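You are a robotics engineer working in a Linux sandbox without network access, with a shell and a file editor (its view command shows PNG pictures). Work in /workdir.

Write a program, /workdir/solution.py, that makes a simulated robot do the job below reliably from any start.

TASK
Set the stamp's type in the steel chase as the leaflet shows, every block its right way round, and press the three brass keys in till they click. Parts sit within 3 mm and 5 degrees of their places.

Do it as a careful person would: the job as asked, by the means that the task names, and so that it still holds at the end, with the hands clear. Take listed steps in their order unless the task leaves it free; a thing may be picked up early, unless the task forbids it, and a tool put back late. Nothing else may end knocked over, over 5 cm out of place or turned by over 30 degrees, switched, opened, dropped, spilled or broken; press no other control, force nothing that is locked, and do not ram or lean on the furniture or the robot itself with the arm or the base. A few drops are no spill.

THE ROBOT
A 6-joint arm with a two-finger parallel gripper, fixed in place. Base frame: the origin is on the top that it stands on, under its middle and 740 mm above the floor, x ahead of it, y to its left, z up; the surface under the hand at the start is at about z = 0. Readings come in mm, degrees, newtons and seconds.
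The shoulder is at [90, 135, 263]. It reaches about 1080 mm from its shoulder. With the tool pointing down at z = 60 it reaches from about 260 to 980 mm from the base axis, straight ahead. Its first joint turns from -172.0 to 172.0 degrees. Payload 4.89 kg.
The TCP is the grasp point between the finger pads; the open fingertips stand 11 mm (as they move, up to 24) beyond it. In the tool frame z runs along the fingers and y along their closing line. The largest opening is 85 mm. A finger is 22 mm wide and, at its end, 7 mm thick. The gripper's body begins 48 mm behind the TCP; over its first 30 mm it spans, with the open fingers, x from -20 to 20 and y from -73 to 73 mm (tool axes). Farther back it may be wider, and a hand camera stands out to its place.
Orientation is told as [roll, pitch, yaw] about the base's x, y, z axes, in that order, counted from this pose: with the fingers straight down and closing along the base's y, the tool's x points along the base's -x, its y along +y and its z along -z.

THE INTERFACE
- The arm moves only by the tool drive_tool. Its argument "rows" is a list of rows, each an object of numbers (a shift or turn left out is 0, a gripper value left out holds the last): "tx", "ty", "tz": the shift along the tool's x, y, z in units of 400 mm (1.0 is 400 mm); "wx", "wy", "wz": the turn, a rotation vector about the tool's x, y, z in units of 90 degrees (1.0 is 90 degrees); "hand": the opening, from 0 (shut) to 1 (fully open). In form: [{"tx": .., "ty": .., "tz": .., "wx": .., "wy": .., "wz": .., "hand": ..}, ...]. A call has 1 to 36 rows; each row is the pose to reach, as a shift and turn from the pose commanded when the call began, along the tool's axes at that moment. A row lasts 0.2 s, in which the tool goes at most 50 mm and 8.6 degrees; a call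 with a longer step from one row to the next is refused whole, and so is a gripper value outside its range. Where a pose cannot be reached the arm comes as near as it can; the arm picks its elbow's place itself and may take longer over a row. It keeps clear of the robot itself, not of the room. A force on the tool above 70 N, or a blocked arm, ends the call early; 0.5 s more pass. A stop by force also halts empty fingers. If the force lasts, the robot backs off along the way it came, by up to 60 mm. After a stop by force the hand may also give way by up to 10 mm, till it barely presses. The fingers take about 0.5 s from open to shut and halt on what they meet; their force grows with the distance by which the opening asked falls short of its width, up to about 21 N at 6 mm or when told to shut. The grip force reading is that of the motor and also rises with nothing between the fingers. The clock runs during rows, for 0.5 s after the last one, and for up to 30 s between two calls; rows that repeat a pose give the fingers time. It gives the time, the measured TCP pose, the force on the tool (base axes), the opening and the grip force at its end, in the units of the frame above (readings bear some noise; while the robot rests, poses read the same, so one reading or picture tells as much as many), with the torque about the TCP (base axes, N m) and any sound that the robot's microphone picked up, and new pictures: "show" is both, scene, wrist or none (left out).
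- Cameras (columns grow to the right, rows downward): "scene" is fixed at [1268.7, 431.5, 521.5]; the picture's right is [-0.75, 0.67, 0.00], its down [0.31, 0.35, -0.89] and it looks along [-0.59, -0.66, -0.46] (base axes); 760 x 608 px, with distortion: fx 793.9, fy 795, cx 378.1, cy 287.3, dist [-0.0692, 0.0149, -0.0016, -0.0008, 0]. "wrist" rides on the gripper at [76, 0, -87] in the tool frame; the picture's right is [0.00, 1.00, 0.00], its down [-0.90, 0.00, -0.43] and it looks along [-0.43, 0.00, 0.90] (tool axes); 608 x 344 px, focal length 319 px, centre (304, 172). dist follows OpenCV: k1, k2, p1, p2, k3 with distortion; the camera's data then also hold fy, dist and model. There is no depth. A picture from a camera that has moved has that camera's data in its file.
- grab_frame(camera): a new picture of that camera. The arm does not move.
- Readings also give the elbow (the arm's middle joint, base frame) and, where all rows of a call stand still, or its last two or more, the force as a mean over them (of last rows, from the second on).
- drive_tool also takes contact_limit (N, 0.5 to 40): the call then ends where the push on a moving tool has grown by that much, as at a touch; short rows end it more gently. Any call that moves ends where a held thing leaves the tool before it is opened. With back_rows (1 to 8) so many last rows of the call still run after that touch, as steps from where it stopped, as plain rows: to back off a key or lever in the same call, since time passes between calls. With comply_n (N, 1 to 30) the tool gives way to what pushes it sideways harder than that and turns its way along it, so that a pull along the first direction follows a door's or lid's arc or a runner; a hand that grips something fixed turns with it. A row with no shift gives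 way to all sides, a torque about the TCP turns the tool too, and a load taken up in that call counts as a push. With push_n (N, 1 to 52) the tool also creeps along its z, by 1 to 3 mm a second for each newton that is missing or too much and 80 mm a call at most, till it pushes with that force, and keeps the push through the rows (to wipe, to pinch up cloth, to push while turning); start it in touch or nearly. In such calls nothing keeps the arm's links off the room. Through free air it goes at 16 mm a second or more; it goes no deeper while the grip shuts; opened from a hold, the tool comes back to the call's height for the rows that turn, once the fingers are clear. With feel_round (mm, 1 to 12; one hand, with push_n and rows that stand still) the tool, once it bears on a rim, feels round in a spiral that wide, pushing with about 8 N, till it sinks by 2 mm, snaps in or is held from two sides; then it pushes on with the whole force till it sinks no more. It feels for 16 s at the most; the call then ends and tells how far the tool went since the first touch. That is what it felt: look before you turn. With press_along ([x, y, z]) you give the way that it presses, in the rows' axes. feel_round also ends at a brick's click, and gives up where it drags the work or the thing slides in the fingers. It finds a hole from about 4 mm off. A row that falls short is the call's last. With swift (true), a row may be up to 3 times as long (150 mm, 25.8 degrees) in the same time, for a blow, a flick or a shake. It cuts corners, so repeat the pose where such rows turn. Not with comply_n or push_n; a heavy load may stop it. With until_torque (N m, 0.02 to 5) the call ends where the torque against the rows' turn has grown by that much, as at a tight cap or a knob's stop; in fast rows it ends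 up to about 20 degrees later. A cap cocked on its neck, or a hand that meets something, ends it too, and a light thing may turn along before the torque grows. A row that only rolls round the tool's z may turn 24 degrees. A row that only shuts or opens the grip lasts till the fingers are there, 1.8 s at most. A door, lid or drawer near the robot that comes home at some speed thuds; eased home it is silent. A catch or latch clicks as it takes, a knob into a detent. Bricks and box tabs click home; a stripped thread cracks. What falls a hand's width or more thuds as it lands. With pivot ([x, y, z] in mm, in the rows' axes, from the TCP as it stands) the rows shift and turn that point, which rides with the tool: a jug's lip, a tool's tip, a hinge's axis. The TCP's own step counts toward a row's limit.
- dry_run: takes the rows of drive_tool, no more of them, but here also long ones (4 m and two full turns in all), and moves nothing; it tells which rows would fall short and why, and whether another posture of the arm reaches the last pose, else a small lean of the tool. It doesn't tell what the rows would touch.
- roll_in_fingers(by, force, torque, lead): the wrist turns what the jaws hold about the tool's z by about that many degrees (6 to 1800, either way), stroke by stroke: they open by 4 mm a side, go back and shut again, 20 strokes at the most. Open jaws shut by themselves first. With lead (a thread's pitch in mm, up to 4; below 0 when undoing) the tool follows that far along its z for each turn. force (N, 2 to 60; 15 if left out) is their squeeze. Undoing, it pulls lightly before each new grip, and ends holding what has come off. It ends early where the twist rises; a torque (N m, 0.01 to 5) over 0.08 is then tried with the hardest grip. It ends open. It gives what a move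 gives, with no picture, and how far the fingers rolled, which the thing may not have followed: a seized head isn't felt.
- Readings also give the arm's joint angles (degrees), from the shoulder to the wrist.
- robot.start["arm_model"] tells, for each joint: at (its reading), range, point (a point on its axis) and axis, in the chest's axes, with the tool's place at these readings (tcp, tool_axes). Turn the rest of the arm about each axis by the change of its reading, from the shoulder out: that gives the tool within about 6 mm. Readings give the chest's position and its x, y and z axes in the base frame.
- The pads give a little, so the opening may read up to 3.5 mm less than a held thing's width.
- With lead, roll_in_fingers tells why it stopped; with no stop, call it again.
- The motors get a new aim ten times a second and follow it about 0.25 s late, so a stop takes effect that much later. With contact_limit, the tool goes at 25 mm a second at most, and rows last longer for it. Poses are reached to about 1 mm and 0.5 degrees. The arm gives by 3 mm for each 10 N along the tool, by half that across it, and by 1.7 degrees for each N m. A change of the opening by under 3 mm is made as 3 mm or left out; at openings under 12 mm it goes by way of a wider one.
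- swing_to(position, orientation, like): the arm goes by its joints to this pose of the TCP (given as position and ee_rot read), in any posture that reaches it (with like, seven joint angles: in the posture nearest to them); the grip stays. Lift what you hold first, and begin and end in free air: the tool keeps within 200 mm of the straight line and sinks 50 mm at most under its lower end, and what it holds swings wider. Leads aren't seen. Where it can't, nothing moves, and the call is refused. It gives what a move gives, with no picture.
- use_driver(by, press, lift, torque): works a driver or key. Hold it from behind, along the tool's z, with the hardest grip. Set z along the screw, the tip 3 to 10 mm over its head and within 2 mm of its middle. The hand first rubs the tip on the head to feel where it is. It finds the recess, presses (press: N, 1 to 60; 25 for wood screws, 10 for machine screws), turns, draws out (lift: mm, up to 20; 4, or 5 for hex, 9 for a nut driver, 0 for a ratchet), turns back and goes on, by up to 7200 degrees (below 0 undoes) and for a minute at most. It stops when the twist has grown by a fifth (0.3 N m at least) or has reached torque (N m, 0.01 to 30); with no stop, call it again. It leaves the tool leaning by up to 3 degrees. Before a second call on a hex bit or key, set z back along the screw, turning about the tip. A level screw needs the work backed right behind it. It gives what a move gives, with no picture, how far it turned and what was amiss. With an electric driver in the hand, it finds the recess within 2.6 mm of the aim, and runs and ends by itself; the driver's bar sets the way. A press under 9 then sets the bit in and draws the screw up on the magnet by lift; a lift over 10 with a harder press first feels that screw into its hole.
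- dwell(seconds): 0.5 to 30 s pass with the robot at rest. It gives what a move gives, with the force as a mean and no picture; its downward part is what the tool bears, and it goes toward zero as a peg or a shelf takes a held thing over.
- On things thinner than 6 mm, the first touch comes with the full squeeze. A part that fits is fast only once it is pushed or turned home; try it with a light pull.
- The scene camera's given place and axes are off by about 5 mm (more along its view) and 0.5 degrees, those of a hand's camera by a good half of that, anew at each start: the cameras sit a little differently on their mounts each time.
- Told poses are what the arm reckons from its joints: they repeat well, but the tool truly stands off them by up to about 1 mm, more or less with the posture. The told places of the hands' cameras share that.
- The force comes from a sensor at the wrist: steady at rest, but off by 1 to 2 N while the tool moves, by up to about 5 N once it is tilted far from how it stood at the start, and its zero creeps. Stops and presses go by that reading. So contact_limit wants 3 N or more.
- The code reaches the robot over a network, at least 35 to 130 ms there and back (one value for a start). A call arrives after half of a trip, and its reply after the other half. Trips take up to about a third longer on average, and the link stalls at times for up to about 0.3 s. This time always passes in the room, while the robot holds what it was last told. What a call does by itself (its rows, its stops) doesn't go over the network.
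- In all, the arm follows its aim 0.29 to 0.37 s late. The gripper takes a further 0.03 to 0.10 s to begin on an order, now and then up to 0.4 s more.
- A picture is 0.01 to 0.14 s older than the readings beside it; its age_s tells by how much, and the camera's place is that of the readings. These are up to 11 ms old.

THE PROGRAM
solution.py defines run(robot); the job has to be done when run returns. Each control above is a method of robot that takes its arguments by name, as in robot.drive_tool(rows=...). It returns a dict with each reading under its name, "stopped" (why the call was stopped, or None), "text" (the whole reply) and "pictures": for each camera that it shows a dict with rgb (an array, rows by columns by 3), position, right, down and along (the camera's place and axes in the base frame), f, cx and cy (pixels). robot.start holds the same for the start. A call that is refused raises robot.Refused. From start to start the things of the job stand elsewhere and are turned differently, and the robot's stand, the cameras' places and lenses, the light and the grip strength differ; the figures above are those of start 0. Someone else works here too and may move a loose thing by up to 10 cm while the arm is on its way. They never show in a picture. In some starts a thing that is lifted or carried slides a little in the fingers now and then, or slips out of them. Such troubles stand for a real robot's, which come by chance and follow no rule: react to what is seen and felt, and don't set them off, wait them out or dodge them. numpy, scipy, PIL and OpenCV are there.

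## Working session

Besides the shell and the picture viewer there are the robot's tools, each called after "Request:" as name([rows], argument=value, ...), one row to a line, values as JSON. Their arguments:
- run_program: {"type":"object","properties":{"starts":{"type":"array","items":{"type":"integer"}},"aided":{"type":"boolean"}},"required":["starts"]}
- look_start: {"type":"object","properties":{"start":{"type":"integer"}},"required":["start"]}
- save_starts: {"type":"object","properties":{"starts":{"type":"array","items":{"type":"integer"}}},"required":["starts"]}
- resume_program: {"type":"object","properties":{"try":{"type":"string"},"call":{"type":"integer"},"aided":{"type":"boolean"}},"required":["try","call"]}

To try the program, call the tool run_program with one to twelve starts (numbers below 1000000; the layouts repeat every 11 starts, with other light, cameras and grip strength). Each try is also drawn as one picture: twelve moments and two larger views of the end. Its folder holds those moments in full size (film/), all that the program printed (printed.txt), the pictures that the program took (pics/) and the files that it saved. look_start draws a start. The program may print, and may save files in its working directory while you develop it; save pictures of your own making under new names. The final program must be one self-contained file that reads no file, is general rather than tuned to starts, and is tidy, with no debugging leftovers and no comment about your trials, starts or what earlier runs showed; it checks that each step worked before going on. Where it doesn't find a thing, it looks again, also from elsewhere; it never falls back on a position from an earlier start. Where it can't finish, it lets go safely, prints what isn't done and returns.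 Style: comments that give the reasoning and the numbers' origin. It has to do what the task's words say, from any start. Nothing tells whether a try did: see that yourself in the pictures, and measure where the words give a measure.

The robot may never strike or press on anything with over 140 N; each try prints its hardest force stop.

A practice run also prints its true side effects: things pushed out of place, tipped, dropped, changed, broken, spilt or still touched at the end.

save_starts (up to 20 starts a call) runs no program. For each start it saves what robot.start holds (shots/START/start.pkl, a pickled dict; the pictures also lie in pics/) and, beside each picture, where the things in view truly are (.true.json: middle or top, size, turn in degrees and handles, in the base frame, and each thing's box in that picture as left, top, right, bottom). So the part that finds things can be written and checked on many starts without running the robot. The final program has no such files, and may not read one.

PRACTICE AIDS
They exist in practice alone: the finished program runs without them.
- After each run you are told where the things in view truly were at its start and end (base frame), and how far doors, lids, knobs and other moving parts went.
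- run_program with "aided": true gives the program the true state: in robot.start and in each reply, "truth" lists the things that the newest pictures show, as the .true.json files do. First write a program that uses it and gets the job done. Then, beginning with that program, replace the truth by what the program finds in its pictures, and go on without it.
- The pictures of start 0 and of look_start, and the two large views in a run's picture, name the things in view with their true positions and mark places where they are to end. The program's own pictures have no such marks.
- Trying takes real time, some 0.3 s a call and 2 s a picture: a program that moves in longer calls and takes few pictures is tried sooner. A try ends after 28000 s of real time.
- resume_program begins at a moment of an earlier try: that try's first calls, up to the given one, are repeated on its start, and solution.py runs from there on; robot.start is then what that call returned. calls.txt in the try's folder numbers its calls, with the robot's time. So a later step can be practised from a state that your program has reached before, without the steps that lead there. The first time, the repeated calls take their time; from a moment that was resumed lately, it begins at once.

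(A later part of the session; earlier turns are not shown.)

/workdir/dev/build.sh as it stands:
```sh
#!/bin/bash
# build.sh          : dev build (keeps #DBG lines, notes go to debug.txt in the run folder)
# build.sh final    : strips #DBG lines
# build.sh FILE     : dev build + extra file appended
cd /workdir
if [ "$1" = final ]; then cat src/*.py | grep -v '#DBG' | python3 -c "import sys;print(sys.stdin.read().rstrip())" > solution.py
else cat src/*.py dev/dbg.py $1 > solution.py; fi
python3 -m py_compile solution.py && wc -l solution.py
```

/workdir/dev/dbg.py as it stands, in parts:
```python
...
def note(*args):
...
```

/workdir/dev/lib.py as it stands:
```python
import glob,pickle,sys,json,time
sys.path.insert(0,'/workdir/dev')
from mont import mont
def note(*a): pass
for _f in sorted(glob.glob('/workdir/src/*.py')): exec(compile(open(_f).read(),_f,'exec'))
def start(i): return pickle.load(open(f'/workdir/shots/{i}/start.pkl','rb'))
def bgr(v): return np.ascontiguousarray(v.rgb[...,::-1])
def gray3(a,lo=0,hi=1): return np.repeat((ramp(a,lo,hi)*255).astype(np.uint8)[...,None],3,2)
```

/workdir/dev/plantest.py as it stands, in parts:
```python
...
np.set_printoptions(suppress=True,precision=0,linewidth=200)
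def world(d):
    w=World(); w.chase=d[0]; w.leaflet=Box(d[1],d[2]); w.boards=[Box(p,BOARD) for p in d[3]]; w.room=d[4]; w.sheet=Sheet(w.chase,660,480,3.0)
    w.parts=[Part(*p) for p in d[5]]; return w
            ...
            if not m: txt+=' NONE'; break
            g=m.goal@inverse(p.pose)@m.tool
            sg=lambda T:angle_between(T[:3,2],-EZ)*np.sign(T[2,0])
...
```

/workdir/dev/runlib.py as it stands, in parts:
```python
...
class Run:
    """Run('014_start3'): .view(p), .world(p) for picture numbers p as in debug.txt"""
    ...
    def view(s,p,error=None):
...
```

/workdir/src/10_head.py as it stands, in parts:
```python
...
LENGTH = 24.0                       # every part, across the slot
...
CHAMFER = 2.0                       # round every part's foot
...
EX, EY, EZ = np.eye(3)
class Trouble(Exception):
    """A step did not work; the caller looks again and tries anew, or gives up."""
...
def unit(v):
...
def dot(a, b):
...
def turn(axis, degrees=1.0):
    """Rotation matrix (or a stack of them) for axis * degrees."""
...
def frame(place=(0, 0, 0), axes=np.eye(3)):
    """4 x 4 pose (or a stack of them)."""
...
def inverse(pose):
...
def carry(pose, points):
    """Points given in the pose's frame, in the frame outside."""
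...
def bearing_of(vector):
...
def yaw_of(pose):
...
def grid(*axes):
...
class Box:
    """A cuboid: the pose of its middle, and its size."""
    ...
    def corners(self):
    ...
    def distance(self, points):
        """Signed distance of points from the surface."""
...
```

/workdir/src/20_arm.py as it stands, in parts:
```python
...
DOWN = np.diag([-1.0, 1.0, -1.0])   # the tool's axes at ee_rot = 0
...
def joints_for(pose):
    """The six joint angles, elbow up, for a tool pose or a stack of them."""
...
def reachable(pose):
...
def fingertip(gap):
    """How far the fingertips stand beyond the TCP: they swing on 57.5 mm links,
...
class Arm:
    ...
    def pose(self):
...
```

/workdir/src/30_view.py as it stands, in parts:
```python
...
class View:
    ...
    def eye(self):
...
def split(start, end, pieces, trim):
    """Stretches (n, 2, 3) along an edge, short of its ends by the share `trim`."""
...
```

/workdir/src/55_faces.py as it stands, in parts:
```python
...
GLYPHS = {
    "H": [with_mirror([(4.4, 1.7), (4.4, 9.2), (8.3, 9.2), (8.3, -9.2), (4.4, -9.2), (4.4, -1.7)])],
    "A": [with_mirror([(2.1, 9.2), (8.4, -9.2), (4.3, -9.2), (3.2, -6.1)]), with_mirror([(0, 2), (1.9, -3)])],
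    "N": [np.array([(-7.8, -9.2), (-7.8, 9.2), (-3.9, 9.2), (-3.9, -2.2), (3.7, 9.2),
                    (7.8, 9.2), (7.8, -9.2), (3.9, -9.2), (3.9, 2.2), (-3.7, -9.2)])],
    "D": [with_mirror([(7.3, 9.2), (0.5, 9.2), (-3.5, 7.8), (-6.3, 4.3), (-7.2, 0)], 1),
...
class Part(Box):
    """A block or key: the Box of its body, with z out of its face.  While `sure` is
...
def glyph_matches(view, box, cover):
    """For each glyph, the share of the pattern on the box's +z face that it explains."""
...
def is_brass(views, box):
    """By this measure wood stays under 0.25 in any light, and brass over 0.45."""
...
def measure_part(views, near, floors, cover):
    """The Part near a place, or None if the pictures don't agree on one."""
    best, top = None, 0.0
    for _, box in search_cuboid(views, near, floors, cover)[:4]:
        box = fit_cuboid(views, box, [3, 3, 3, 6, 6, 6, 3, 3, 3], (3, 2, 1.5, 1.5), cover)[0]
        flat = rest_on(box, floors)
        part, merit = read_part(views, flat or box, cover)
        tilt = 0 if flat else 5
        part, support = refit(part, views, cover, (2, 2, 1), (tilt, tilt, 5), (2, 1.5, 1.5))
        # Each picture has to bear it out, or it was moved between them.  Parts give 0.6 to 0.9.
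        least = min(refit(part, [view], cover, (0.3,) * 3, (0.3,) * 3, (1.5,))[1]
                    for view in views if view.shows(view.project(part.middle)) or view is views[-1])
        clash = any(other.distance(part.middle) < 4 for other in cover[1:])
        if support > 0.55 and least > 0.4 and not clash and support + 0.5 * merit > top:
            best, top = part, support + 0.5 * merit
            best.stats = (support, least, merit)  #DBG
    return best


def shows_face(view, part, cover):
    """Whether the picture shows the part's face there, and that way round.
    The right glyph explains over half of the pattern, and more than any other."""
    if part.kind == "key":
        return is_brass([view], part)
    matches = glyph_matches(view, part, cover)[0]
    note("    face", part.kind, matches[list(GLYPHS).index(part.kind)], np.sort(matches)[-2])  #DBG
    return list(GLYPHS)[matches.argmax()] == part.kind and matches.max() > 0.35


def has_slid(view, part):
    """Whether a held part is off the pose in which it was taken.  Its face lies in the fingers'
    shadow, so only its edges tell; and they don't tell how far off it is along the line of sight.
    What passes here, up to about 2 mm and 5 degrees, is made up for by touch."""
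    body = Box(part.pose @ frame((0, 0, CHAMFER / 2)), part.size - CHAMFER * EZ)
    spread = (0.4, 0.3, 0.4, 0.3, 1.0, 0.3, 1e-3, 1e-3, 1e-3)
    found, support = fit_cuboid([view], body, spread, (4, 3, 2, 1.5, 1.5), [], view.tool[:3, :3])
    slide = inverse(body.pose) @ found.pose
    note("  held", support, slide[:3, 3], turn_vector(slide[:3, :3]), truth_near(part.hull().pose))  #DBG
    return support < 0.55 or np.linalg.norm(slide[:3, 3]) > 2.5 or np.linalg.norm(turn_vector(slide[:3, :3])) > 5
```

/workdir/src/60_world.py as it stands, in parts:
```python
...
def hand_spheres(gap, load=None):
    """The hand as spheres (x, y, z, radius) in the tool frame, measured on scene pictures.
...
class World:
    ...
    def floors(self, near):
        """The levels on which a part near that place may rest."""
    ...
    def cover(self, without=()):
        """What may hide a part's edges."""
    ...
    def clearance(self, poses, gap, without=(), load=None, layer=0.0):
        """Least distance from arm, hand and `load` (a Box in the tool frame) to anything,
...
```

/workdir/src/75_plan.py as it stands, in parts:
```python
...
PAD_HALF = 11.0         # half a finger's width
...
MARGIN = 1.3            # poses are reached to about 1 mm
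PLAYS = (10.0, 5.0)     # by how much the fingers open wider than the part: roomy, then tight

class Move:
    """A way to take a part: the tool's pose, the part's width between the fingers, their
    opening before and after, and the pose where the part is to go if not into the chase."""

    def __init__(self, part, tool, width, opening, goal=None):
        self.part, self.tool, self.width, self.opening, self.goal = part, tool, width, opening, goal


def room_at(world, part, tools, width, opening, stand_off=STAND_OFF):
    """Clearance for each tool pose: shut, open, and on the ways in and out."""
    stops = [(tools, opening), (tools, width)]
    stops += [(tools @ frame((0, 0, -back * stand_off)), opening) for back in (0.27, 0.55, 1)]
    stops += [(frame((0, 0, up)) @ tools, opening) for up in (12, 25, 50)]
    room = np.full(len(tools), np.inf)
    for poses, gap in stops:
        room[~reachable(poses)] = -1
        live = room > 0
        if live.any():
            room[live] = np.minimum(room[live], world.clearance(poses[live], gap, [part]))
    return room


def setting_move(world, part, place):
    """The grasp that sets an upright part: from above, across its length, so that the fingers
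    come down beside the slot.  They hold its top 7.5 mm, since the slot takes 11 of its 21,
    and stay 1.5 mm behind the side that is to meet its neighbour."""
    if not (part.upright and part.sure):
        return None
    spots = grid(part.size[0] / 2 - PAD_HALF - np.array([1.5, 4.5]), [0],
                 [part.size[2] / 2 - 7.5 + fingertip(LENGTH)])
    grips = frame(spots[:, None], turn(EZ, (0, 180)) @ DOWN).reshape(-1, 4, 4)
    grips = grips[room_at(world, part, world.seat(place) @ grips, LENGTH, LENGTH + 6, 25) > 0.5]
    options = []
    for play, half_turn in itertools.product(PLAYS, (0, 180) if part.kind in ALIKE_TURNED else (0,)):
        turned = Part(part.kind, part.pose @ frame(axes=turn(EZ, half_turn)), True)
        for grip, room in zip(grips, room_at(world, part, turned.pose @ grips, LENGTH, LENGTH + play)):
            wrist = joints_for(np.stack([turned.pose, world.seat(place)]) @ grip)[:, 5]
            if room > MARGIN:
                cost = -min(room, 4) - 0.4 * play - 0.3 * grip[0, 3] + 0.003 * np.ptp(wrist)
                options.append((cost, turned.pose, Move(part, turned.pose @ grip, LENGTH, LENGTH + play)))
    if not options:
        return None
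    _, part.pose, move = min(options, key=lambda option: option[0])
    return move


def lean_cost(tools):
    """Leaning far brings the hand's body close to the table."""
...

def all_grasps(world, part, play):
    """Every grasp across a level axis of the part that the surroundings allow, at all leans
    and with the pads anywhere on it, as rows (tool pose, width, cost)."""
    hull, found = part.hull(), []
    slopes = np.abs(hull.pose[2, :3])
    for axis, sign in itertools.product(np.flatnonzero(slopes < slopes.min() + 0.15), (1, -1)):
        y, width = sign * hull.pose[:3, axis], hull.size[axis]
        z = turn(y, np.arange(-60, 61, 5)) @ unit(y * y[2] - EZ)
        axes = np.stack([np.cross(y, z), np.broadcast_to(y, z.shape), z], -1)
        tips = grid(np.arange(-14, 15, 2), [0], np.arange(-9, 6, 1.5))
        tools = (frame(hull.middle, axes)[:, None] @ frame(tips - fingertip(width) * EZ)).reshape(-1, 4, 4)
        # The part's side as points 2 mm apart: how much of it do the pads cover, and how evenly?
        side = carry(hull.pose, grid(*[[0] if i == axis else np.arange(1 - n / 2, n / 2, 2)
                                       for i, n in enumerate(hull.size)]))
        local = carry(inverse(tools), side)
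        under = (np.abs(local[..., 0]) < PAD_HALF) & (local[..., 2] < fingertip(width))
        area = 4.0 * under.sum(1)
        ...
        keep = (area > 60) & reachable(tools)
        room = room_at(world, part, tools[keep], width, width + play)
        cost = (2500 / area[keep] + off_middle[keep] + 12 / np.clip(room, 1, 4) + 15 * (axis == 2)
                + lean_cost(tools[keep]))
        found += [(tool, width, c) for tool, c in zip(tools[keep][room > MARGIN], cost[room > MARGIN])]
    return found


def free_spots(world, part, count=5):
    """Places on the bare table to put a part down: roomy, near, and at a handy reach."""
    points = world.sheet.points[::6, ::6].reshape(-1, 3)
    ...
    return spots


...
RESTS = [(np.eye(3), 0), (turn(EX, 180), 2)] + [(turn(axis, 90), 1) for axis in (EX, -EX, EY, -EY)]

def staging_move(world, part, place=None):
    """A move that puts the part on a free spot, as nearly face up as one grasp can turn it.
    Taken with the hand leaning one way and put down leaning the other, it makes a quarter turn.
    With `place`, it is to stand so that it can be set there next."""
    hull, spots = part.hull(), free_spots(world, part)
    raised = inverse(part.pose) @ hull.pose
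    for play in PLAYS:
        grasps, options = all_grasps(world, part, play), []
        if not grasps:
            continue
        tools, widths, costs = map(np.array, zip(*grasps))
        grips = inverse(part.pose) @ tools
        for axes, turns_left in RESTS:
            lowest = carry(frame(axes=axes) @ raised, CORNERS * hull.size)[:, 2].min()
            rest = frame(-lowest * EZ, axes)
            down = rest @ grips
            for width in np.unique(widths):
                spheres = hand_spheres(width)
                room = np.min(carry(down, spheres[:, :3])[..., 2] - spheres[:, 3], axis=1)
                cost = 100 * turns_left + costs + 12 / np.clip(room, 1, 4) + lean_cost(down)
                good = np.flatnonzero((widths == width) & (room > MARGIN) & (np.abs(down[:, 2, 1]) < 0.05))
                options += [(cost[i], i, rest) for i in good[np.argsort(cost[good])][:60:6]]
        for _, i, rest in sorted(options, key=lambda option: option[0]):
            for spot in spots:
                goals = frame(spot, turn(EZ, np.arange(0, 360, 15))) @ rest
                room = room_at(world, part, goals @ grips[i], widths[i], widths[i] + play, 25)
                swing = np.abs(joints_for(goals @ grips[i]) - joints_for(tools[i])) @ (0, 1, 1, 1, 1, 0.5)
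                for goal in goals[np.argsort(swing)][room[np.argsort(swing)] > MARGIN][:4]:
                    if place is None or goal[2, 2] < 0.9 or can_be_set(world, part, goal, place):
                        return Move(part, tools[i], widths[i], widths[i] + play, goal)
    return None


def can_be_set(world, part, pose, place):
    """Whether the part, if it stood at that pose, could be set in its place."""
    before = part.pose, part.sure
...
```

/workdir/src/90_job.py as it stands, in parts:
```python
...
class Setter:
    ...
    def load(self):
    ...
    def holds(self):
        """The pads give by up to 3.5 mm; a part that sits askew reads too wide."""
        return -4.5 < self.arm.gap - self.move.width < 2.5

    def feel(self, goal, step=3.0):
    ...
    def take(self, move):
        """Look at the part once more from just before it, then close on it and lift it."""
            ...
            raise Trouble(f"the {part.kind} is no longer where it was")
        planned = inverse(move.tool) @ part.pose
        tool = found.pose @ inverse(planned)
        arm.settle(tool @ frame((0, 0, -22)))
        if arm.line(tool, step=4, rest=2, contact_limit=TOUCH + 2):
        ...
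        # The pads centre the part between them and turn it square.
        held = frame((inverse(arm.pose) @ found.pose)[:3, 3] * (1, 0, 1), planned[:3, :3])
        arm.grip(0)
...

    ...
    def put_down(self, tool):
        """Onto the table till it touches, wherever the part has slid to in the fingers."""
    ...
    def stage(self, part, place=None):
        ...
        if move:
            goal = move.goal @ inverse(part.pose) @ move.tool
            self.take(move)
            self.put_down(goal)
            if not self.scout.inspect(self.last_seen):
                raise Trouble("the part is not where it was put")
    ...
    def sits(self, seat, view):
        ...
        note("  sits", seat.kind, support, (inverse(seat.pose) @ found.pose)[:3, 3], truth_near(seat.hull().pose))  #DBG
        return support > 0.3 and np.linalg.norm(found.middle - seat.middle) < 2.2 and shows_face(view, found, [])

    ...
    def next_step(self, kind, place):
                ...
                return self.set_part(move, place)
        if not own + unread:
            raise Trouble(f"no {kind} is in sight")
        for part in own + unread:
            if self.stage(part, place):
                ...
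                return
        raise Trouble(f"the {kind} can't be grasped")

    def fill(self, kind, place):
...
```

View /workdir/v/a.png

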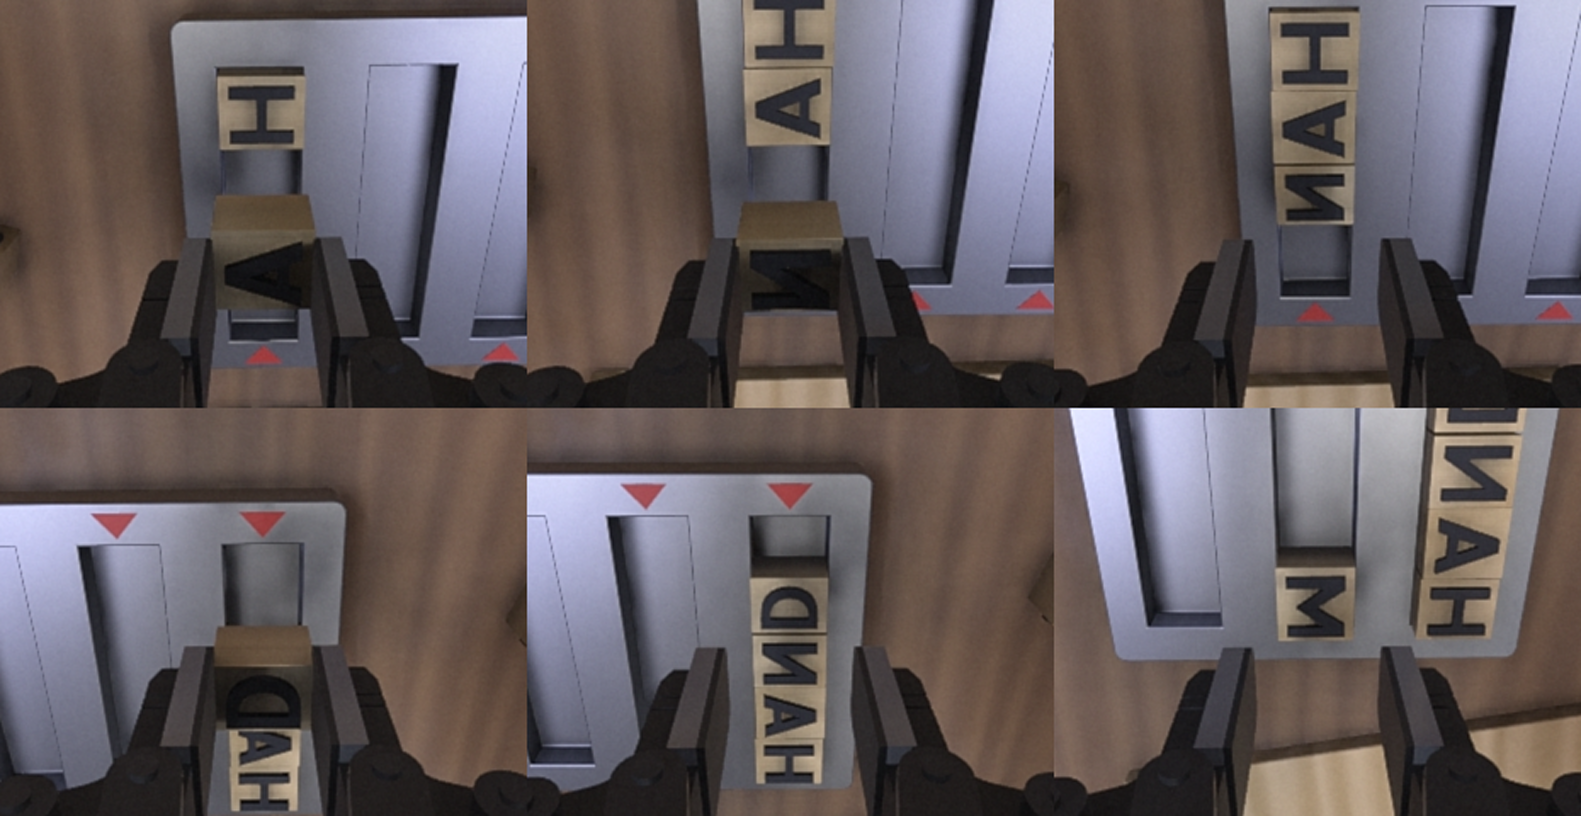

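```bash
cd /workdir && cat > dev/ed.py <<'E'
def sub(f,a,b):
    f='/workdir/src/'+f; s=open(f).read(); assert s.count(a)==1,(f,s.count(a),a); open(f,'w').write(s.replace(a,b))
def between(f,a,b,new):
    """replace from the start of a up to (not including) b"""
    f='/workdir/src/'+f; s=open(f).read(); i=s.index(a); j=s.index(b,i) if b else len(s); open(f,'w').write(s[:i]+new+s[j:])
E
python3 - <<'E'
exec(open('dev/ed.py').read())
between('55_faces.py','def shows_face','def has_slid','''def shows_face(view, part):
    """Whether the picture shows the part's face there, to a millimetre, and that way round."""
    if part.kind == "key":
        return is_brass([view], part)
    shifted = [Box(part.pose @ frame(shift), part.size) for shift in grid((-0.8, 0, 0.8), (-0.8, 0, 0.8), [0])]
    matches = np.max([glyph_matches(view, box, [])[0] for box in shifted], axis=0)
    note("    face", part.kind, matches[list(GLYPHS).index(part.kind)], np.sort(matches)[-2])  #DBG
    return list(GLYPHS)[matches.argmax()] == part.kind and matches.max() > 0.45


''')
sub('90_job.py','shows_face(view, found, [])','shows_face(view, found)')
sub('55_faces.py','''        clash = any(other.distance(part.middle) < 4 for other in cover[1:])
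        if support > 0.55 and least > 0.4 and not clash and support + 0.5 * merit > top:
''','''        clash = (any(other.distance(part.middle) < 4 for other in cover[1:])
                 or part.corners()[:, 2].min() < floors.min() - 1.5 * CHAMFER)
        if support > 0.55 and least > 0.4 and merit > 0 and not clash and support + 0.5 * merit > top:
''')
between('75_plan.py','class Move:','def room_at','''class Move:
    """A way to take a part: the tool's pose, the part's width between the fingers, and their
    opening before and after.  `held` is the part's pose in the tool once they have shut,
    and `goal` the tool's pose for putting it down, if it is not to go into the chase."""

    def __init__(self, part, tool, width, opening, held, goal=None):
        self.part, self.tool, self.width, self.opening = part, tool, width, opening
        self.held, self.goal = held, goal


''')
sub('75_plan.py','''                options.append((cost, turned.pose, Move(part, turned.pose @ grip, LENGTH, LENGTH + play)))
''','''                move = Move(part, turned.pose @ grip, LENGTH, LENGTH + play, inverse(grip))
                options.append((cost, turned.pose, move))
''')
between('75_plan.py','def all_grasps','        z = turn(y, np.arange(-60','''def all_grasps(world, part, square, play):
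    """Every grasp across a level axis that the surroundings allow, at all leans and with the
    pads anywhere on the part, as rows (tool pose, width, opening, cost).  `square` is the part
    as the shutting pads will have turned it."""
    hull, found = square.hull(), []
    slopes = np.abs(hull.pose[2, :3])
    for axis, sign in itertools.product(np.flatnonzero(slopes < slopes.min() + 0.15), (1, -1)):
        y, width = sign * hull.pose[:3, axis], hull.size[axis]
        opening = np.ptp(part.hull().corners() @ y) + play
''')
sub('75_plan.py','room = room_at(world, part, tools[keep], width, width + play)','room = room_at(world, part, tools[keep], width, opening)')
sub('75_plan.py','found += [(tool, width, c) for','found += [(tool, width, opening, c) for')
between('75_plan.py','def staging_move','def can_be_set','''def staging_move(world, part, place=None):
    """A move that puts the part on a free spot, as nearly face up as one grasp can turn it.
    Taken with the hand leaning one way and put down leaning the other, it makes a quarter turn.
    With `place`, it is to stand so that it can be set there next.  Where the hand can't get
    square to it, it is taken askew: the pads then twist it round, or hold it by two corners."""
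    spots, hull = free_spots(world, part), Part(part.kind, np.eye(4), True).hull()
    for skew, play in itertools.product((0, 12, -12, 24, -24, 38, -38), PLAYS):
        square = Part(part.kind, frame(part.middle, turn(EZ, skew) @ part.pose[:3, :3]), part.sure)
        grasps, options = all_grasps(world, part, square, play), []
        if not grasps:
            continue
        tools, widths, openings, costs = map(np.array, zip(*grasps))
        grips = inverse(square.pose) @ tools
        for axes, turns_left in RESTS:
            rest = frame(-(hull.corners() @ axes[2]).min() * EZ, axes)
            down = rest @ grips
            for width in np.unique(widths):
                spheres = hand_spheres(width)
                room = np.min(carry(down, spheres[:, :3])[..., 2] - spheres[:, 3], axis=1)
                cost = 100 * turns_left + costs + 12 / np.clip(room, 1, 4) + lean_cost(down)
                good = np.flatnonzero((widths == width) & (room > MARGIN) & (np.abs(down[:, 2, 1]) < 0.05))
                options += [(cost[i], i, rest) for i in good[np.argsort(cost[good])][:60:6]]
        for _, i, rest in sorted(options, key=lambda option: option[0]):
            for spot in spots:
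                goals = frame(spot, turn(EZ, np.arange(0, 360, 15))) @ rest
                room = room_at(world, part, goals @ grips[i], widths[i], openings[i], 25)
                swing = np.abs(joints_for(goals @ grips[i]) - joints_for(tools[i])) @ (0, 1, 1, 1, 1, 0.5)
                for goal in goals[np.argsort(swing)][room[np.argsort(swing)] > MARGIN][:4]:
                    if place is None or goal[2, 2] < 0.9 or can_be_set(world, part, goal, place):
                        note("stage", part.kind, "skew", skew, "up", part.pose[2, 2], goal[2, 2], goal[:3, 3])  #DBG
                        return Move(part, tools[i], widths[i], openings[i], inverse(grips[i]), goal @ grips[i])
    return None


''')
sub('90_job.py','''        planned = inverse(move.tool) @ part.pose
        tool = found.pose @ inverse(planned)
''','''        tool = found.pose @ inverse(part.pose) @ move.tool
''')
sub('90_job.py','planned[:3, :3])','move.held[:3, :3])')
sub('90_job.py','''            goal = move.goal @ inverse(part.pose) @ move.tool
            self.take(move)
            self.put_down(goal)
''','''            self.take(move)
            self.put_down(move.goal)
''')
sub('90_job.py','''        """The pads give by up to 3.5 mm; a part that sits askew reads too wide."""
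        return -4.5 < self.arm.gap - self.move.width < 2.5
''','''        """The pads give by up to 3.5 mm.  A part that sits askew reads too wide, which matters in the slot."""
        widest = self.move.width + 2.5 if self.move.goal is None else self.move.opening - 2
        return self.move.width - 4.5 < self.arm.gap < widest
''')
sub('90_job.py','''        if not own + unread:
            raise Trouble(f"no {kind} is in sight")
        for part in own + unread:''','''        for part in own + unread:''')
sub('90_job.py','''        raise Trouble(f"the {kind} can't be grasped")
''','''        # Forgetting them has them looked for and measured anew: an unread one may be no part at all.
        world.parts = [part for part in world.parts if part not in own + unread]
        self.last_seen = own[0].middle if own else None
        raise Trouble("it can't be grasped" if own else "it is not in sight")
''')
s=open('dev/plantest.py').read()
s=s.replace("g=m.goal@inverse(p.pose)@m.tool","g=m.goal; m.goal=g@m.held")
open('dev/plantest.py','w').write(s)
E
python3 dev/plantest.py 007_start0 007_start2 006_start12 006_start7
```

```text
006_start12
   H [801. -24.  13.]  [21/31 lean 4>5 up0 [  96. -210.]] [21/31 lean -45>44 up1 [  96. -210.]] SET34 7.5s
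   A [1093.  -71.   12.]  [22/32 lean 30>29 up1 [  96. -210.]] SET34 0.8s
   M [996. -53.  20.]  [25/35 lean 10>9 up1 [  96. -210.]] SET34 2.3s
   E [1076.  -12.   11.]  [24/34 lean 30>30 up1 [  96. -210.]] SET34 0.6s
   key [624.  52.   9.]  [24/34 lean 55>-35 up1 [  78. -192.]] SET34 4.7s
   key [545.  85.   8.]  [24/34 lean 40>-50 up1 [ 132. -210.]] SET34 5.7s
   key [430.  33.  17.]  [24/34 lean 40>-50 up1 [ 114. -228.]] SET34 4.7s
007_start0
   A [1022.  -77.   20.]  [24/34 lean 15>14 up1 [  96. -210.]] SET34 2.5s
   E [ 963. -349.   11.]  NONE 3.6s
   key [ 614. -122.   17.]  [24/34 lean -40>50 up1 [ 114. -210.]] SET34 7.3s
   key [518. -54.  17.]  [24/34 lean -40>49 up1 [ 114. -210.]] SET34 5.2s
   key [467. -96.  17.]  [24/34 lean -40>50 up1 [ 114. -210.]] SET34 5.9s
007_start2
   A [ 696. -792.   12.]  [22/32 lean -24>-25 up0 [  42. -192.]] [22/32 lean 45>-44 up1 [  42. -192.]] SET34 9.4s
   N [ 506. -812.   18.]  [20/30 lean -10>-9 up1 [  42. -192.]] SET34 4.6s
   M [ 596. -812.   19.]  [25/35 lean 15>15 up1 [  42. -192.]] SET34 2.2s
   E [ 437. -923.    9.]  [16/21 lean -35>-34 up1 [  42. -192.]] SET34 1.0s
   key [ 392. -393.    8.]  [24/34 lean 40>-50 up1 [ 114. -210.]] SET34 6.3s
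   key [ 337. -376.    8.]  [24/34 lean 39>-50 up1 [  78. -228.]] SET34 3.5s
   key [ 278. -398.   16.]  [24/34 lean 40>-50 up1 [  78. -228.]] SET34 7.0s
```

```bash
cd /workdir && cat > /tmp/e.py <<'E'
exec(open('/workdir/dev/parts.py').read())
exec(open('/workdir/dev/plantest.py').read().split("if __name__")[0].split('\n',1)[1])
W=pickle.load(open('dev/worlds.pkl','rb'))
w=world(W['007_start0'])
E=[q for q in w.parts if q.kind=='E'][0]
print('lean toward bearing (base frame); E yaw',yaw_of(E.pose),'to robot',bearing_of(-E.middle))
for b in range(60,271,15):
    row=[]
    for lean in range(0,61,10):
        best=None
        for flip in (0,180):
            R=turn(EZ,b)@turn(EY,lean)@turn(EZ,flip)@DOWN
            T=frame(E.middle+(0,0,5)-R[:,2]*(fingertip(24)-6),R)[None]
            ok=reachable(T)[0]
            c=w.clearance(T,34,[E])[0]
            row.append(('%4d'%c if ok else '   .'))
        row.append('|')
    print(b,''.join(row))
print(joints_for(T))
E
python3 /tmp/e.py
```

```text
lean toward bearing (base frame); E yaw -40.377560579447376 to robot 160.07216434464323
60    .   .|   .   .|   .   .|   .   .|   .   .|   .   .|   .   .|
75    .   .|   .   .|   .   .|   .   .|   .   .|   .   .|   .   .|
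90    .   .|   .   .|   .   .|   .   .|   .   .|   .   .|   .   .|
105    .   .|   .   .| -19 -19| -14 -14| -11 -11|  -9  -9| -15 -23|
120    .   .|   .   .| -23 -23| -24 -24| -21 -21| -20 -20| -26 -26|
135    .   .|   .   .| -31 -31| -27 -27| -31 -31| -32 -32|   . -32|
150    .   .|   .   .|   . -32|   . -36|   . -39|   . -39|   . -57|
165    .   .|   .   .| -27 -27| -41 -41| -52 -52| -72 -72|   . -96|
180    .   .|   .   .| -41 -41| -58 -58| -79 -79|-104-104|-133-133|
195    .   .|   .   .| -54 -54| -77 -77|-102-102|-132-132|-122-122|
210    .   .|   .   .| -66 -66| -93 -93|-122-122|-122-122|-132-132|
225    .   .|   .   .|   .   .|   .   .| -95 -95|-123-123|-137-137|
240    .   .|   .   .|   .   .|   .   .|   .   .|   .   .|   .   .|
255    .   .|   .   .|   .   .|   .   .|   .   .|   .   .|   .   .|
270    .   .|   .   .|   .   .|   .   .|   .   .|   .   .|   .   .|
[[ -40.   92.    0.   45.   48. -149.]]
```

```bash
cd /workdir && cat >> /tmp/e.py <<'E'
print('---')
for gap in (30,0):
  rows=[]
  for b in range(80,180,5):
    for lean in range(10,70,5):
        rolls=np.arange(0,360,10)
        R=turn(EZ,b)@turn(EY,lean)@turn(EZ,rolls)@DOWN
        T=frame(E.middle+(0,0,7)-R[:,:,2]*(fingertip(gap)-2),R)
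        ok=reachable(T)
        if not ok.any(): continue
        sp=hand_spheres(gap); H=carry(T,sp[:,:3])
        leaf=(w.leaflet.distance(H)-sp[:,3])
        c=w.clearance(T,gap,[E])
        for i in np.flatnonzero(ok): rows.append((min(c[i],leaf[i].min()),leaf[i].min(),b,lean,rolls[i],np.degrees(np.arcsin(R[i,2,1])),bearing_of(R[i,:,1]),*sp[leaf[i].argmin()],joints_for(T[i])[2]))
  rows=np.array(rows); print('gap',gap,'clear leaf bearing lean roll ytilt ybearing sphere elbow')
  for lim in (3,12,22,35,90):
    r=rows[np.abs(rows[:,5])<lim]; print(lim); print(r[np.argsort(-r[:,0])][:3])
E
python3 /tmp/e.py | sed -n '/---/,$p'
```

```text
---
gap 30 clear leaf bearing lean roll ytilt ybearing sphere elbow
3
[[   1.    1.   95.   50.    0.    0. -175.    0.   35.  -28.   20.   19.]
 [   0.    0.   95.   45.    0.    0. -175.    0.   35.  -28.   20.   20.]
 [  -1.    2.   95.   55.    0.    0. -175.    0.   35.  -28.   20.   17.]]
12
[[  3.   3.  95.  35. 340. -11. 168.   0.  35. -28.  20.  17.]
 [  3.   3.  95.  35. 160.  11. -12.   0. -35. -28.  20.  17.]
 [  2.   2.  95.  50. 350.  -8. 179.   0.  35. -28.  20.  19.]]
22
[[  9.  10. 115.  15.  80.  15. -75.   0.  15. -34.  24.  12.]
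 [  9.   9. 120.  15.  80.  15. -70.   0. -15. -34.  24.  17.]
 [  9.   9. 115.  15.  90.  15. -65.   0. -15. -34.  24.  12.]]
35
[[  9.  10. 115.  15.  80.  15. -75.   0.  15. -34.  24.  12.]
 [  9.   9. 120.  15.  80.  15. -70.   0. -15. -34.  24.  17.]
 [  9.   9. 115.  15.  90.  15. -65.   0. -15. -34.  24.  12.]]
90
[[  9.  10. 115.  15.  80.  15. -75.   0.  15. -34.  24.  12.]
 [  9.   9. 120.  15.  80.  15. -70.   0. -15. -34.  24.  17.]
 [  9.   9. 115.  15.  90.  15. -65.   0. -15. -34.  24.  12.]]
gap 0 clear leaf bearing lean roll ytilt ybearing sphere elbow
3
[[   6.    6.   95.   50.    0.    0. -175.    0.   20.  -28.   20.   19.]
 [   5.    5.   95.   45.    0.    0. -175.    0.   20.  -28.   20.   20.]
 [   4.    4.   95.   40.    0.    0. -175.    0.   20.  -28.   20.   19.]]
12
[[  6.   6.  95.  50. 350.  -8. 179.   0.  20. -28.  20.  19.]
 [  6.   6.  95.  45. 350.  -7. 178.   0.  20. -28.  20.  20.]
 [  6.   6.  95.  35. 160.  11. -12.   0. -20. -28.  20.  17.]]
22
[[ 11.  11. 105.  20. 260. -20.  94.   0.   0. -34.  24.  14.]
 [ 11.  11. 105.  20. 270. -20. 105.   0.   0. -34.  24.  14.]
 [ 11.  11. 105.  20.  90.  20. -75.   0.   0. -34.  24.  14.]]
35
[[ 12.  14. 100.  25.  90.  25. -80.   0.   0. -34.  24.  16.]
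 [ 12.  14. 100.  25. 270. -25. 100.   0.   0. -34.  24.  16.]
 [ 12.  16.  95.  30. 270. -30.  95.   0. -20. -28.  20.  13.]]
90
[[ 12.  14. 100.  25. 270. -25. 100.   0.   0. -34.  24.  16.]
 [ 12.  14. 100.  25.  90.  25. -80.   0.   0. -34.  24.  16.]
 [ 12.  16.  95.  30.  90.  30. -85.   0.  20. -28.  20.  13.]]
```

```bash
cd /workdir && python3 - <<'E'
exec(open('dev/ed.py').read())
between('75_plan.py','def all_grasps','def free_spots','''def all_grasps(world, part, skew, tilt, play):
    """Every grasp across a level axis of the part that the surroundings allow, at all leans and
    with the pads anywhere on it, as (Move, cost).  The closing line is off that axis by `skew`
    sideways and `tilt` upward: the pads then twist the part square, or hold it by two corners."""
    found, slopes = [], np.abs(part.pose[2, :3])
    for axis, sign in itertools.product(np.flatnonzero(slopes < slopes.min() + 0.15), (1, -1)):
        twist = turn(EZ, skew) @ turn(unit(np.cross(part.pose[:3, axis], EZ)), tilt)
        square = Part(part.kind, frame(part.middle, twist @ part.pose[:3, :3]), True)
        hull = square.hull()
        y, width = sign * hull.pose[:3, axis], hull.size[axis]
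        opening = np.ptp(part.hull().corners() @ y) + play
        z = turn(y, np.arange(-60, 61, 5)) @ unit(y * y[2] - EZ)
        axes = np.stack([np.cross(y, z), np.broadcast_to(y, z.shape), z], -1)
        tips = grid(np.arange(-14, 15, 2), [0], np.arange(-9, 6, 1.5))
        tools = (frame(hull.middle, axes)[:, None] @ frame(tips - fingertip(width) * EZ)).reshape(-1, 4, 4)
        # The part's side as points 2 mm apart: how much of it do the pads cover, and how evenly?
        side = carry(hull.pose, grid(*[[0] if i == axis else np.arange(1 - n / 2, n / 2, 2)
                                       for i, n in enumerate(hull.size)]))
        local = carry(inverse(tools), side)
        under = (np.abs(local[..., 0]) < PAD_HALF) & (local[..., 2] < fingertip(width))
        area = 4.0 * under.sum(1)
        off_middle = np.abs(dot(local[..., 0], under)) / np.maximum(under.sum(1), 1)
        keep = (area > (150 if skew or tilt else 60)) & reachable(tools)
        tools, room = tools[keep], room_at(world, part, tools[keep], width, opening)
        cost = (2500 / area[keep] + off_middle[keep] + 12 / np.clip(room, 1, 4) + 15 * (axis == 2)
                + posture_cost(tools))
        found += [(Move(part, tool, width, opening, inverse(tool) @ square.pose), c)
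                  for tool, c in zip(tools[room > MARGIN], cost[room > MARGIN])]
    return found


''')
sub('75_plan.py','''

def all_grasps''','''

def posture_cost(tools):
    """An elbow that is nearly straight leaves no reach to spare."""
    return lean_cost(tools) + 0.5 * np.maximum(25 - joints_for(tools)[:, 2], 0)


def all_grasps''')
between('75_plan.py','def staging_move','def can_be_set','''# Grasps as (skew, tilt), the squarest first.
ASKEW = sorted(itertools.product((0, 12, -12, 24, -24, 38, -38), (0, 14, -14, 26, -26)),
               key=lambda angles: np.hypot(angles[0], 1.3 * angles[1]))


def staging_move(world, part, place=None):
    """A move that puts the part on a free spot, as nearly face up as one grasp can turn it.
    Taken with the hand leaning one way and put down leaning the other, it makes a quarter turn.
    With `place`, it is to stand so that it can be set there next."""
    spots, hull = free_spots(world, part), Part(part.kind, np.eye(4), True).hull()
    for (skew, tilt), play in itertools.product(ASKEW, PLAYS):
        grasps, options = all_grasps(world, part, skew, tilt, play), []
        if not grasps:
            continue
        grips = inverse(np.array([move.held for move, _ in grasps]))
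        widths, costs = np.array([(move.width, cost) for move, cost in grasps]).T
        for axes, turns_left in RESTS:
            rest = frame(-(hull.corners() @ axes[2]).min() * EZ, axes)
            down = rest @ grips
            for width in np.unique(widths):
                spheres = hand_spheres(width)
                room = np.min(carry(down, spheres[:, :3])[..., 2] - spheres[:, 3], axis=1)
                cost = 100 * turns_left + costs + 12 / np.clip(room, 1, 4) + lean_cost(down)
                good = np.flatnonzero((widths == width) & (room > MARGIN) & (np.abs(down[:, 2, 1]) < 0.05))
                options += [(cost[i], i, rest) for i in good[np.argsort(cost[good])][:60:6]]
        for (_, i, rest), spot in itertools.product(sorted(options, key=lambda option: option[0]), spots):
            move, goals = grasps[i][0], frame(spot, turn(EZ, np.arange(0, 360, 15))) @ rest
            room = room_at(world, part, goals @ grips[i], move.width, move.opening, 25)
            order = np.argsort(np.abs(joints_for(goals @ grips[i]) - joints_for(move.tool)) @ (0, 1, 1, 1, 1, 0.5))
            for goal in goals[order][room[order] > MARGIN][:4]:
                if place is None or goal[2, 2] < 0.9 or can_be_set(world, part, goal, place):
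                    note("stage", part.kind, "skew", skew, tilt, "up", part.pose[2, 2], goal[2, 2], goal[:3, 3])  #DBG
                    move.goal = goal @ grips[i]
                    return move
    return None


''')
s=open('dev/plantest.py').read()
s=s.replace("def world(d)","def note(*a):\n    if a[3] or a[4]: print('     skew',a[3],a[4])\ndef world(d)")
open('dev/plantest.py','w').write(s)
E
python3 dev/plantest.py 007_start0 007_start2 007_start4
```

```text
007_start0
   A [1022.  -77.   20.]  [24/34 lean 15>14 up1 [  96. -210.]] SET34 2.5s
     skew 0 14
   E [ 963. -349.   11.]  [16/31 lean -14>-4 up1 [  96. -210.]] SET34 1.2s
   key [ 614. -122.   17.]  [24/34 lean -40>50 up1 [ 114. -210.]] SET34 7.9s
   key [518. -54.  17.]  [24/34 lean -40>49 up1 [ 114. -210.]] SET34 5.6s
   key [467. -96.  17.]  [24/34 lean -40>50 up1 [ 114. -210.]] SET34 6.0s
007_start4
   H [807. -81.  12.]  [21/31 lean -34>55 up1 [ 114. -228.]] SET34 3.1s
   A [1014.    9.   19.]  [24/34 lean 15>15 up1 [ 114. -228.]] SET34 2.8s
   E [1021. -186.   10.]  [24/34 lean -19>-19 up1 [ 114. -228.]] SET34 0.5s
   moon [ 661. -126.   10.]  SET29 0.0s
   key [633.  11.   8.]  [22/32 lean 0>0 up0 [ 114. -228.]] [24/34 lean 39>-49 up1 [ 114. -228.]] SET34 4.9s
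   key [543.  90.   8.]  [24/34 lean 40>-50 up1 [ 132. -192.]] SET34 6.2s
   key [399.  -1.  12.]  [24/34 lean -10>17 up0 [ 114. -228.]] [24/34 lean 39>-49 up1 [ 114. -228.]] SET34 5.2s
007_start2
   A [ 696. -792.   12.]  [22/32 lean -30>-30 up0 [  42. -192.]] [22/32 lean 45>-44 up1 [  42. -192.]] SET34 7.5s
   N [ 506. -812.   18.]  [24/34 lean 5>4 up1 [  42. -192.]] SET34 4.9s
   M [ 596. -812.   19.]  [25/35 lean 15>15 up1 [  42. -192.]] SET34 2.3s
   E [ 437. -923.    9.]  [16/21 lean -35>-34 up1 [  42. -192.]] SET34 1.1s
   key [ 392. -393.    8.]  [24/34 lean 40>-50 up1 [ 114. -210.]] SET34 6.7s
   key [ 337. -376.    8.]  [24/34 lean 39>-50 up1 [  78. -228.]] SET34 3.8s
   key [ 278. -398.   16.]  [24/34 lean 40>-50 up1 [  78. -228.]] SET34 7.2s
```

```bash
cd /workdir && dev/build.sh
```

```text
1959 solution.py
```

Request:
run_program(starts=[0,3], aided=true)

```text
start 0: the program ran to its end; ended at 1456 s after 470 calls; force stops 0; side effects: none; picture: runs/014_start0/film.png
truly, at the start (base frame, mm): letter h block middle [712.0, -232.0, 12.0], turned -32.0 degrees; letter a block middle [1022.0, -77.0, 21.0], turned 26.0 degrees; letter n block middle [950.0, -214.0, 21.0], turned 82.0 degrees; letter d block middle [846.0, -111.0, 21.0], turned -19.0 degrees; letter m block middle [996.0, -153.0, 21.0], turned -88.0 degrees; letter a block middle [868.0, -217.0, 21.0], turned -174.0 degrees; letter d block middle [941.0, -82.0, 21.0], turned 78.0 degrees; letter e block middle [963.0, -349.0, 12.0], turned -40.0 degrees; star block middle [541.0, -137.0, 21.0], turned 175.0 degrees; moon block middle [572.0, -212.0, 21.0], turned -41.0 degrees; heart block middle [336.0, -141.0, 12.0], turned -129.0 degrees; tree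 block middle [577.0, -269.0, 12.0], turned -90.0 degrees; brass key middle [614.0, -122.0, 17.0], turned -38.0 degrees; brass key middle [518.0, -54.0, 17.0], turned 93.0 degrees; brass key middle [467.0, -96.0, 17.0], turned -27.0 degrees; ornament board middle [541.0, -137.0, 5.0], turned -179.0 degrees
truly, at the end (base frame, mm): letter h block middle [683.0, -167.0, 20.0], turned 0.0 degrees; letter a block middle [708.0, -123.0, 20.0], turned 180.0 degrees; letter n block middle [725.0, -167.0, 20.0], turned 0.0 degrees; letter d block middle [745.0, -167.0, 20.0], turned 180.0 degrees; letter m block middle [685.0, -123.0, 20.0], turned 180.0 degrees; letter a block middle [704.0, -167.0, 20.0], turned 180.0 degrees; letter d block middle [729.0, -123.0, 20.0], turned -180.0 degrees; letter e block middle [748.0, -123.0, 20.0], turned 179.0 degrees; star block middle [684.0, -79.0, 20.0], turned 180.0 degrees; moon block middle [704.0, -79.0, 20.0], turned -180.0 degrees; heart block middle [724.0, -79.0, 20.0], turned -180.0 degrees; tree block middle [745.0, -79.0, 20.0], turned 180.0 degrees; brass key middle [763.0, -167.0, 19.0], turned -180.0 degrees; brass key middle [518.0, -54.0, 17.0], turned 98.0 degrees; brass key middle [467.0, -96.0, 17.0], turned -33.0 degrees; ornament board middle [541.0, -137.0, 5.0], turned -179.0 degrees
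Row 2, E: the part slipped out.
Row 2, E: the E does not sit in its place.
Row 2, key: something is in the hand's way.
Row 2, key: something is in the hand's way.
Row 2, key: something is in the hand's way.
Row 2, key: something is in the hand's way.
Row 2, key: something is in the hand's way.
Row 2, key: something is in the hand's way.
Row 2, key: something is in the hand's way.
Row 2, key: something is in the hand's way.
Row 2, key: something is in the hand's way.
Row 2, key: something is in the hand's way.
Row 2, key: the fingers met something.
Row 2, key: something is in the hand's way.
Row 2, key: the fingers met something.
Row 2, key: something is in the hand's way.
Row 2, key: something is in the hand's way.
Row 2, key: something is in the hand's way.
Stopped: the key could not be set.
Not done: key in row 2, key in row 3, the click of row 2, the click of row 3.

start 3: the program ran to its end; ended at 1259 s after 476 calls; force stops 0; side effects: none; picture: runs/014_start3/film.png
truly, at the start (base frame, mm): letter h block middle [466.0, -702.0, 21.0], turned -3.0 degrees; letter a block middle [665.0, -758.0, 21.0], turned -119.0 degrees; letter n block middle [461.0, -843.0, 12.0], turned -59.0 degrees; letter d block middle [547.0, -668.0, 21.0], turned 131.0 degrees; letter m block middle [595.0, -803.0, 21.0], turned -132.0 degrees; letter a block middle [385.0, -736.0, 11.0], turned 22.0 degrees; letter d block middle [593.0, -712.0, 21.0], turned -38.0 degrees; letter e block middle [560.0, -882.0, 21.0], turned 142.0 degrees; star block middle [250.0, -474.0, 21.0], turned 139.0 degrees; moon block middle [241.0, -630.0, 9.0], turned 38.0 degrees; heart block middle [151.0, -502.0, 21.0], turned -140.0 degrees; tree block middle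 [184.0, -527.0, 21.0], turned -41.0 degrees; brass key middle [341.0, -395.0, 11.0], turned 47.0 degrees; brass key middle [287.0, -422.0, 20.0], turned 145.0 degrees; brass key middle [264.0, -341.0, 12.0], turned 79.0 degrees; ornament board middle [250.0, -474.0, 5.0], turned 145.0 degrees
truly, at the end (base frame, mm): letter h block middle [365.0, -600.0, 20.0], turned -45.0 degrees; letter a block middle [414.0, -587.0, 20.0], turned 135.0 degrees; letter n block middle [394.0, -631.0, 20.0], turned 135.0 degrees; letter d block middle [408.0, -644.0, 20.0], turned 135.0 degrees; letter m block middle [397.0, -571.0, 20.0], turned 135.0 degrees; letter a block middle [380.0, -616.0, 20.0], turned 135.0 degrees; letter d block middle [428.0, -602.0, 20.0], turned 135.0 degrees; letter e block middle [440.0, -615.0, 20.0], turned 135.0 degrees; star block middle [428.0, -539.0, 20.0], turned 135.0 degrees; moon block middle [442.0, -554.0, 20.0], turned 135.0 degrees; heart block middle [456.0, -568.0, 20.0], turned 135.0 degrees; tree block middle [470.0, -582.0, 20.0], turned 135.0 degrees; brass key middle [421.0, -658.0, 19.0], turned -45.0 degrees; brass key middle [453.0, -627.0, 19.0], turned 135.0 degrees; brass key middle [484.0, -596.0, 19.0], turned 135.0 degrees; steel chase middle [423.0, -597.0, 10.0], turned 135.0 degrees
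Row 2, E: the E does not sit in its place.
All type is set and the three keys have clicked.
```

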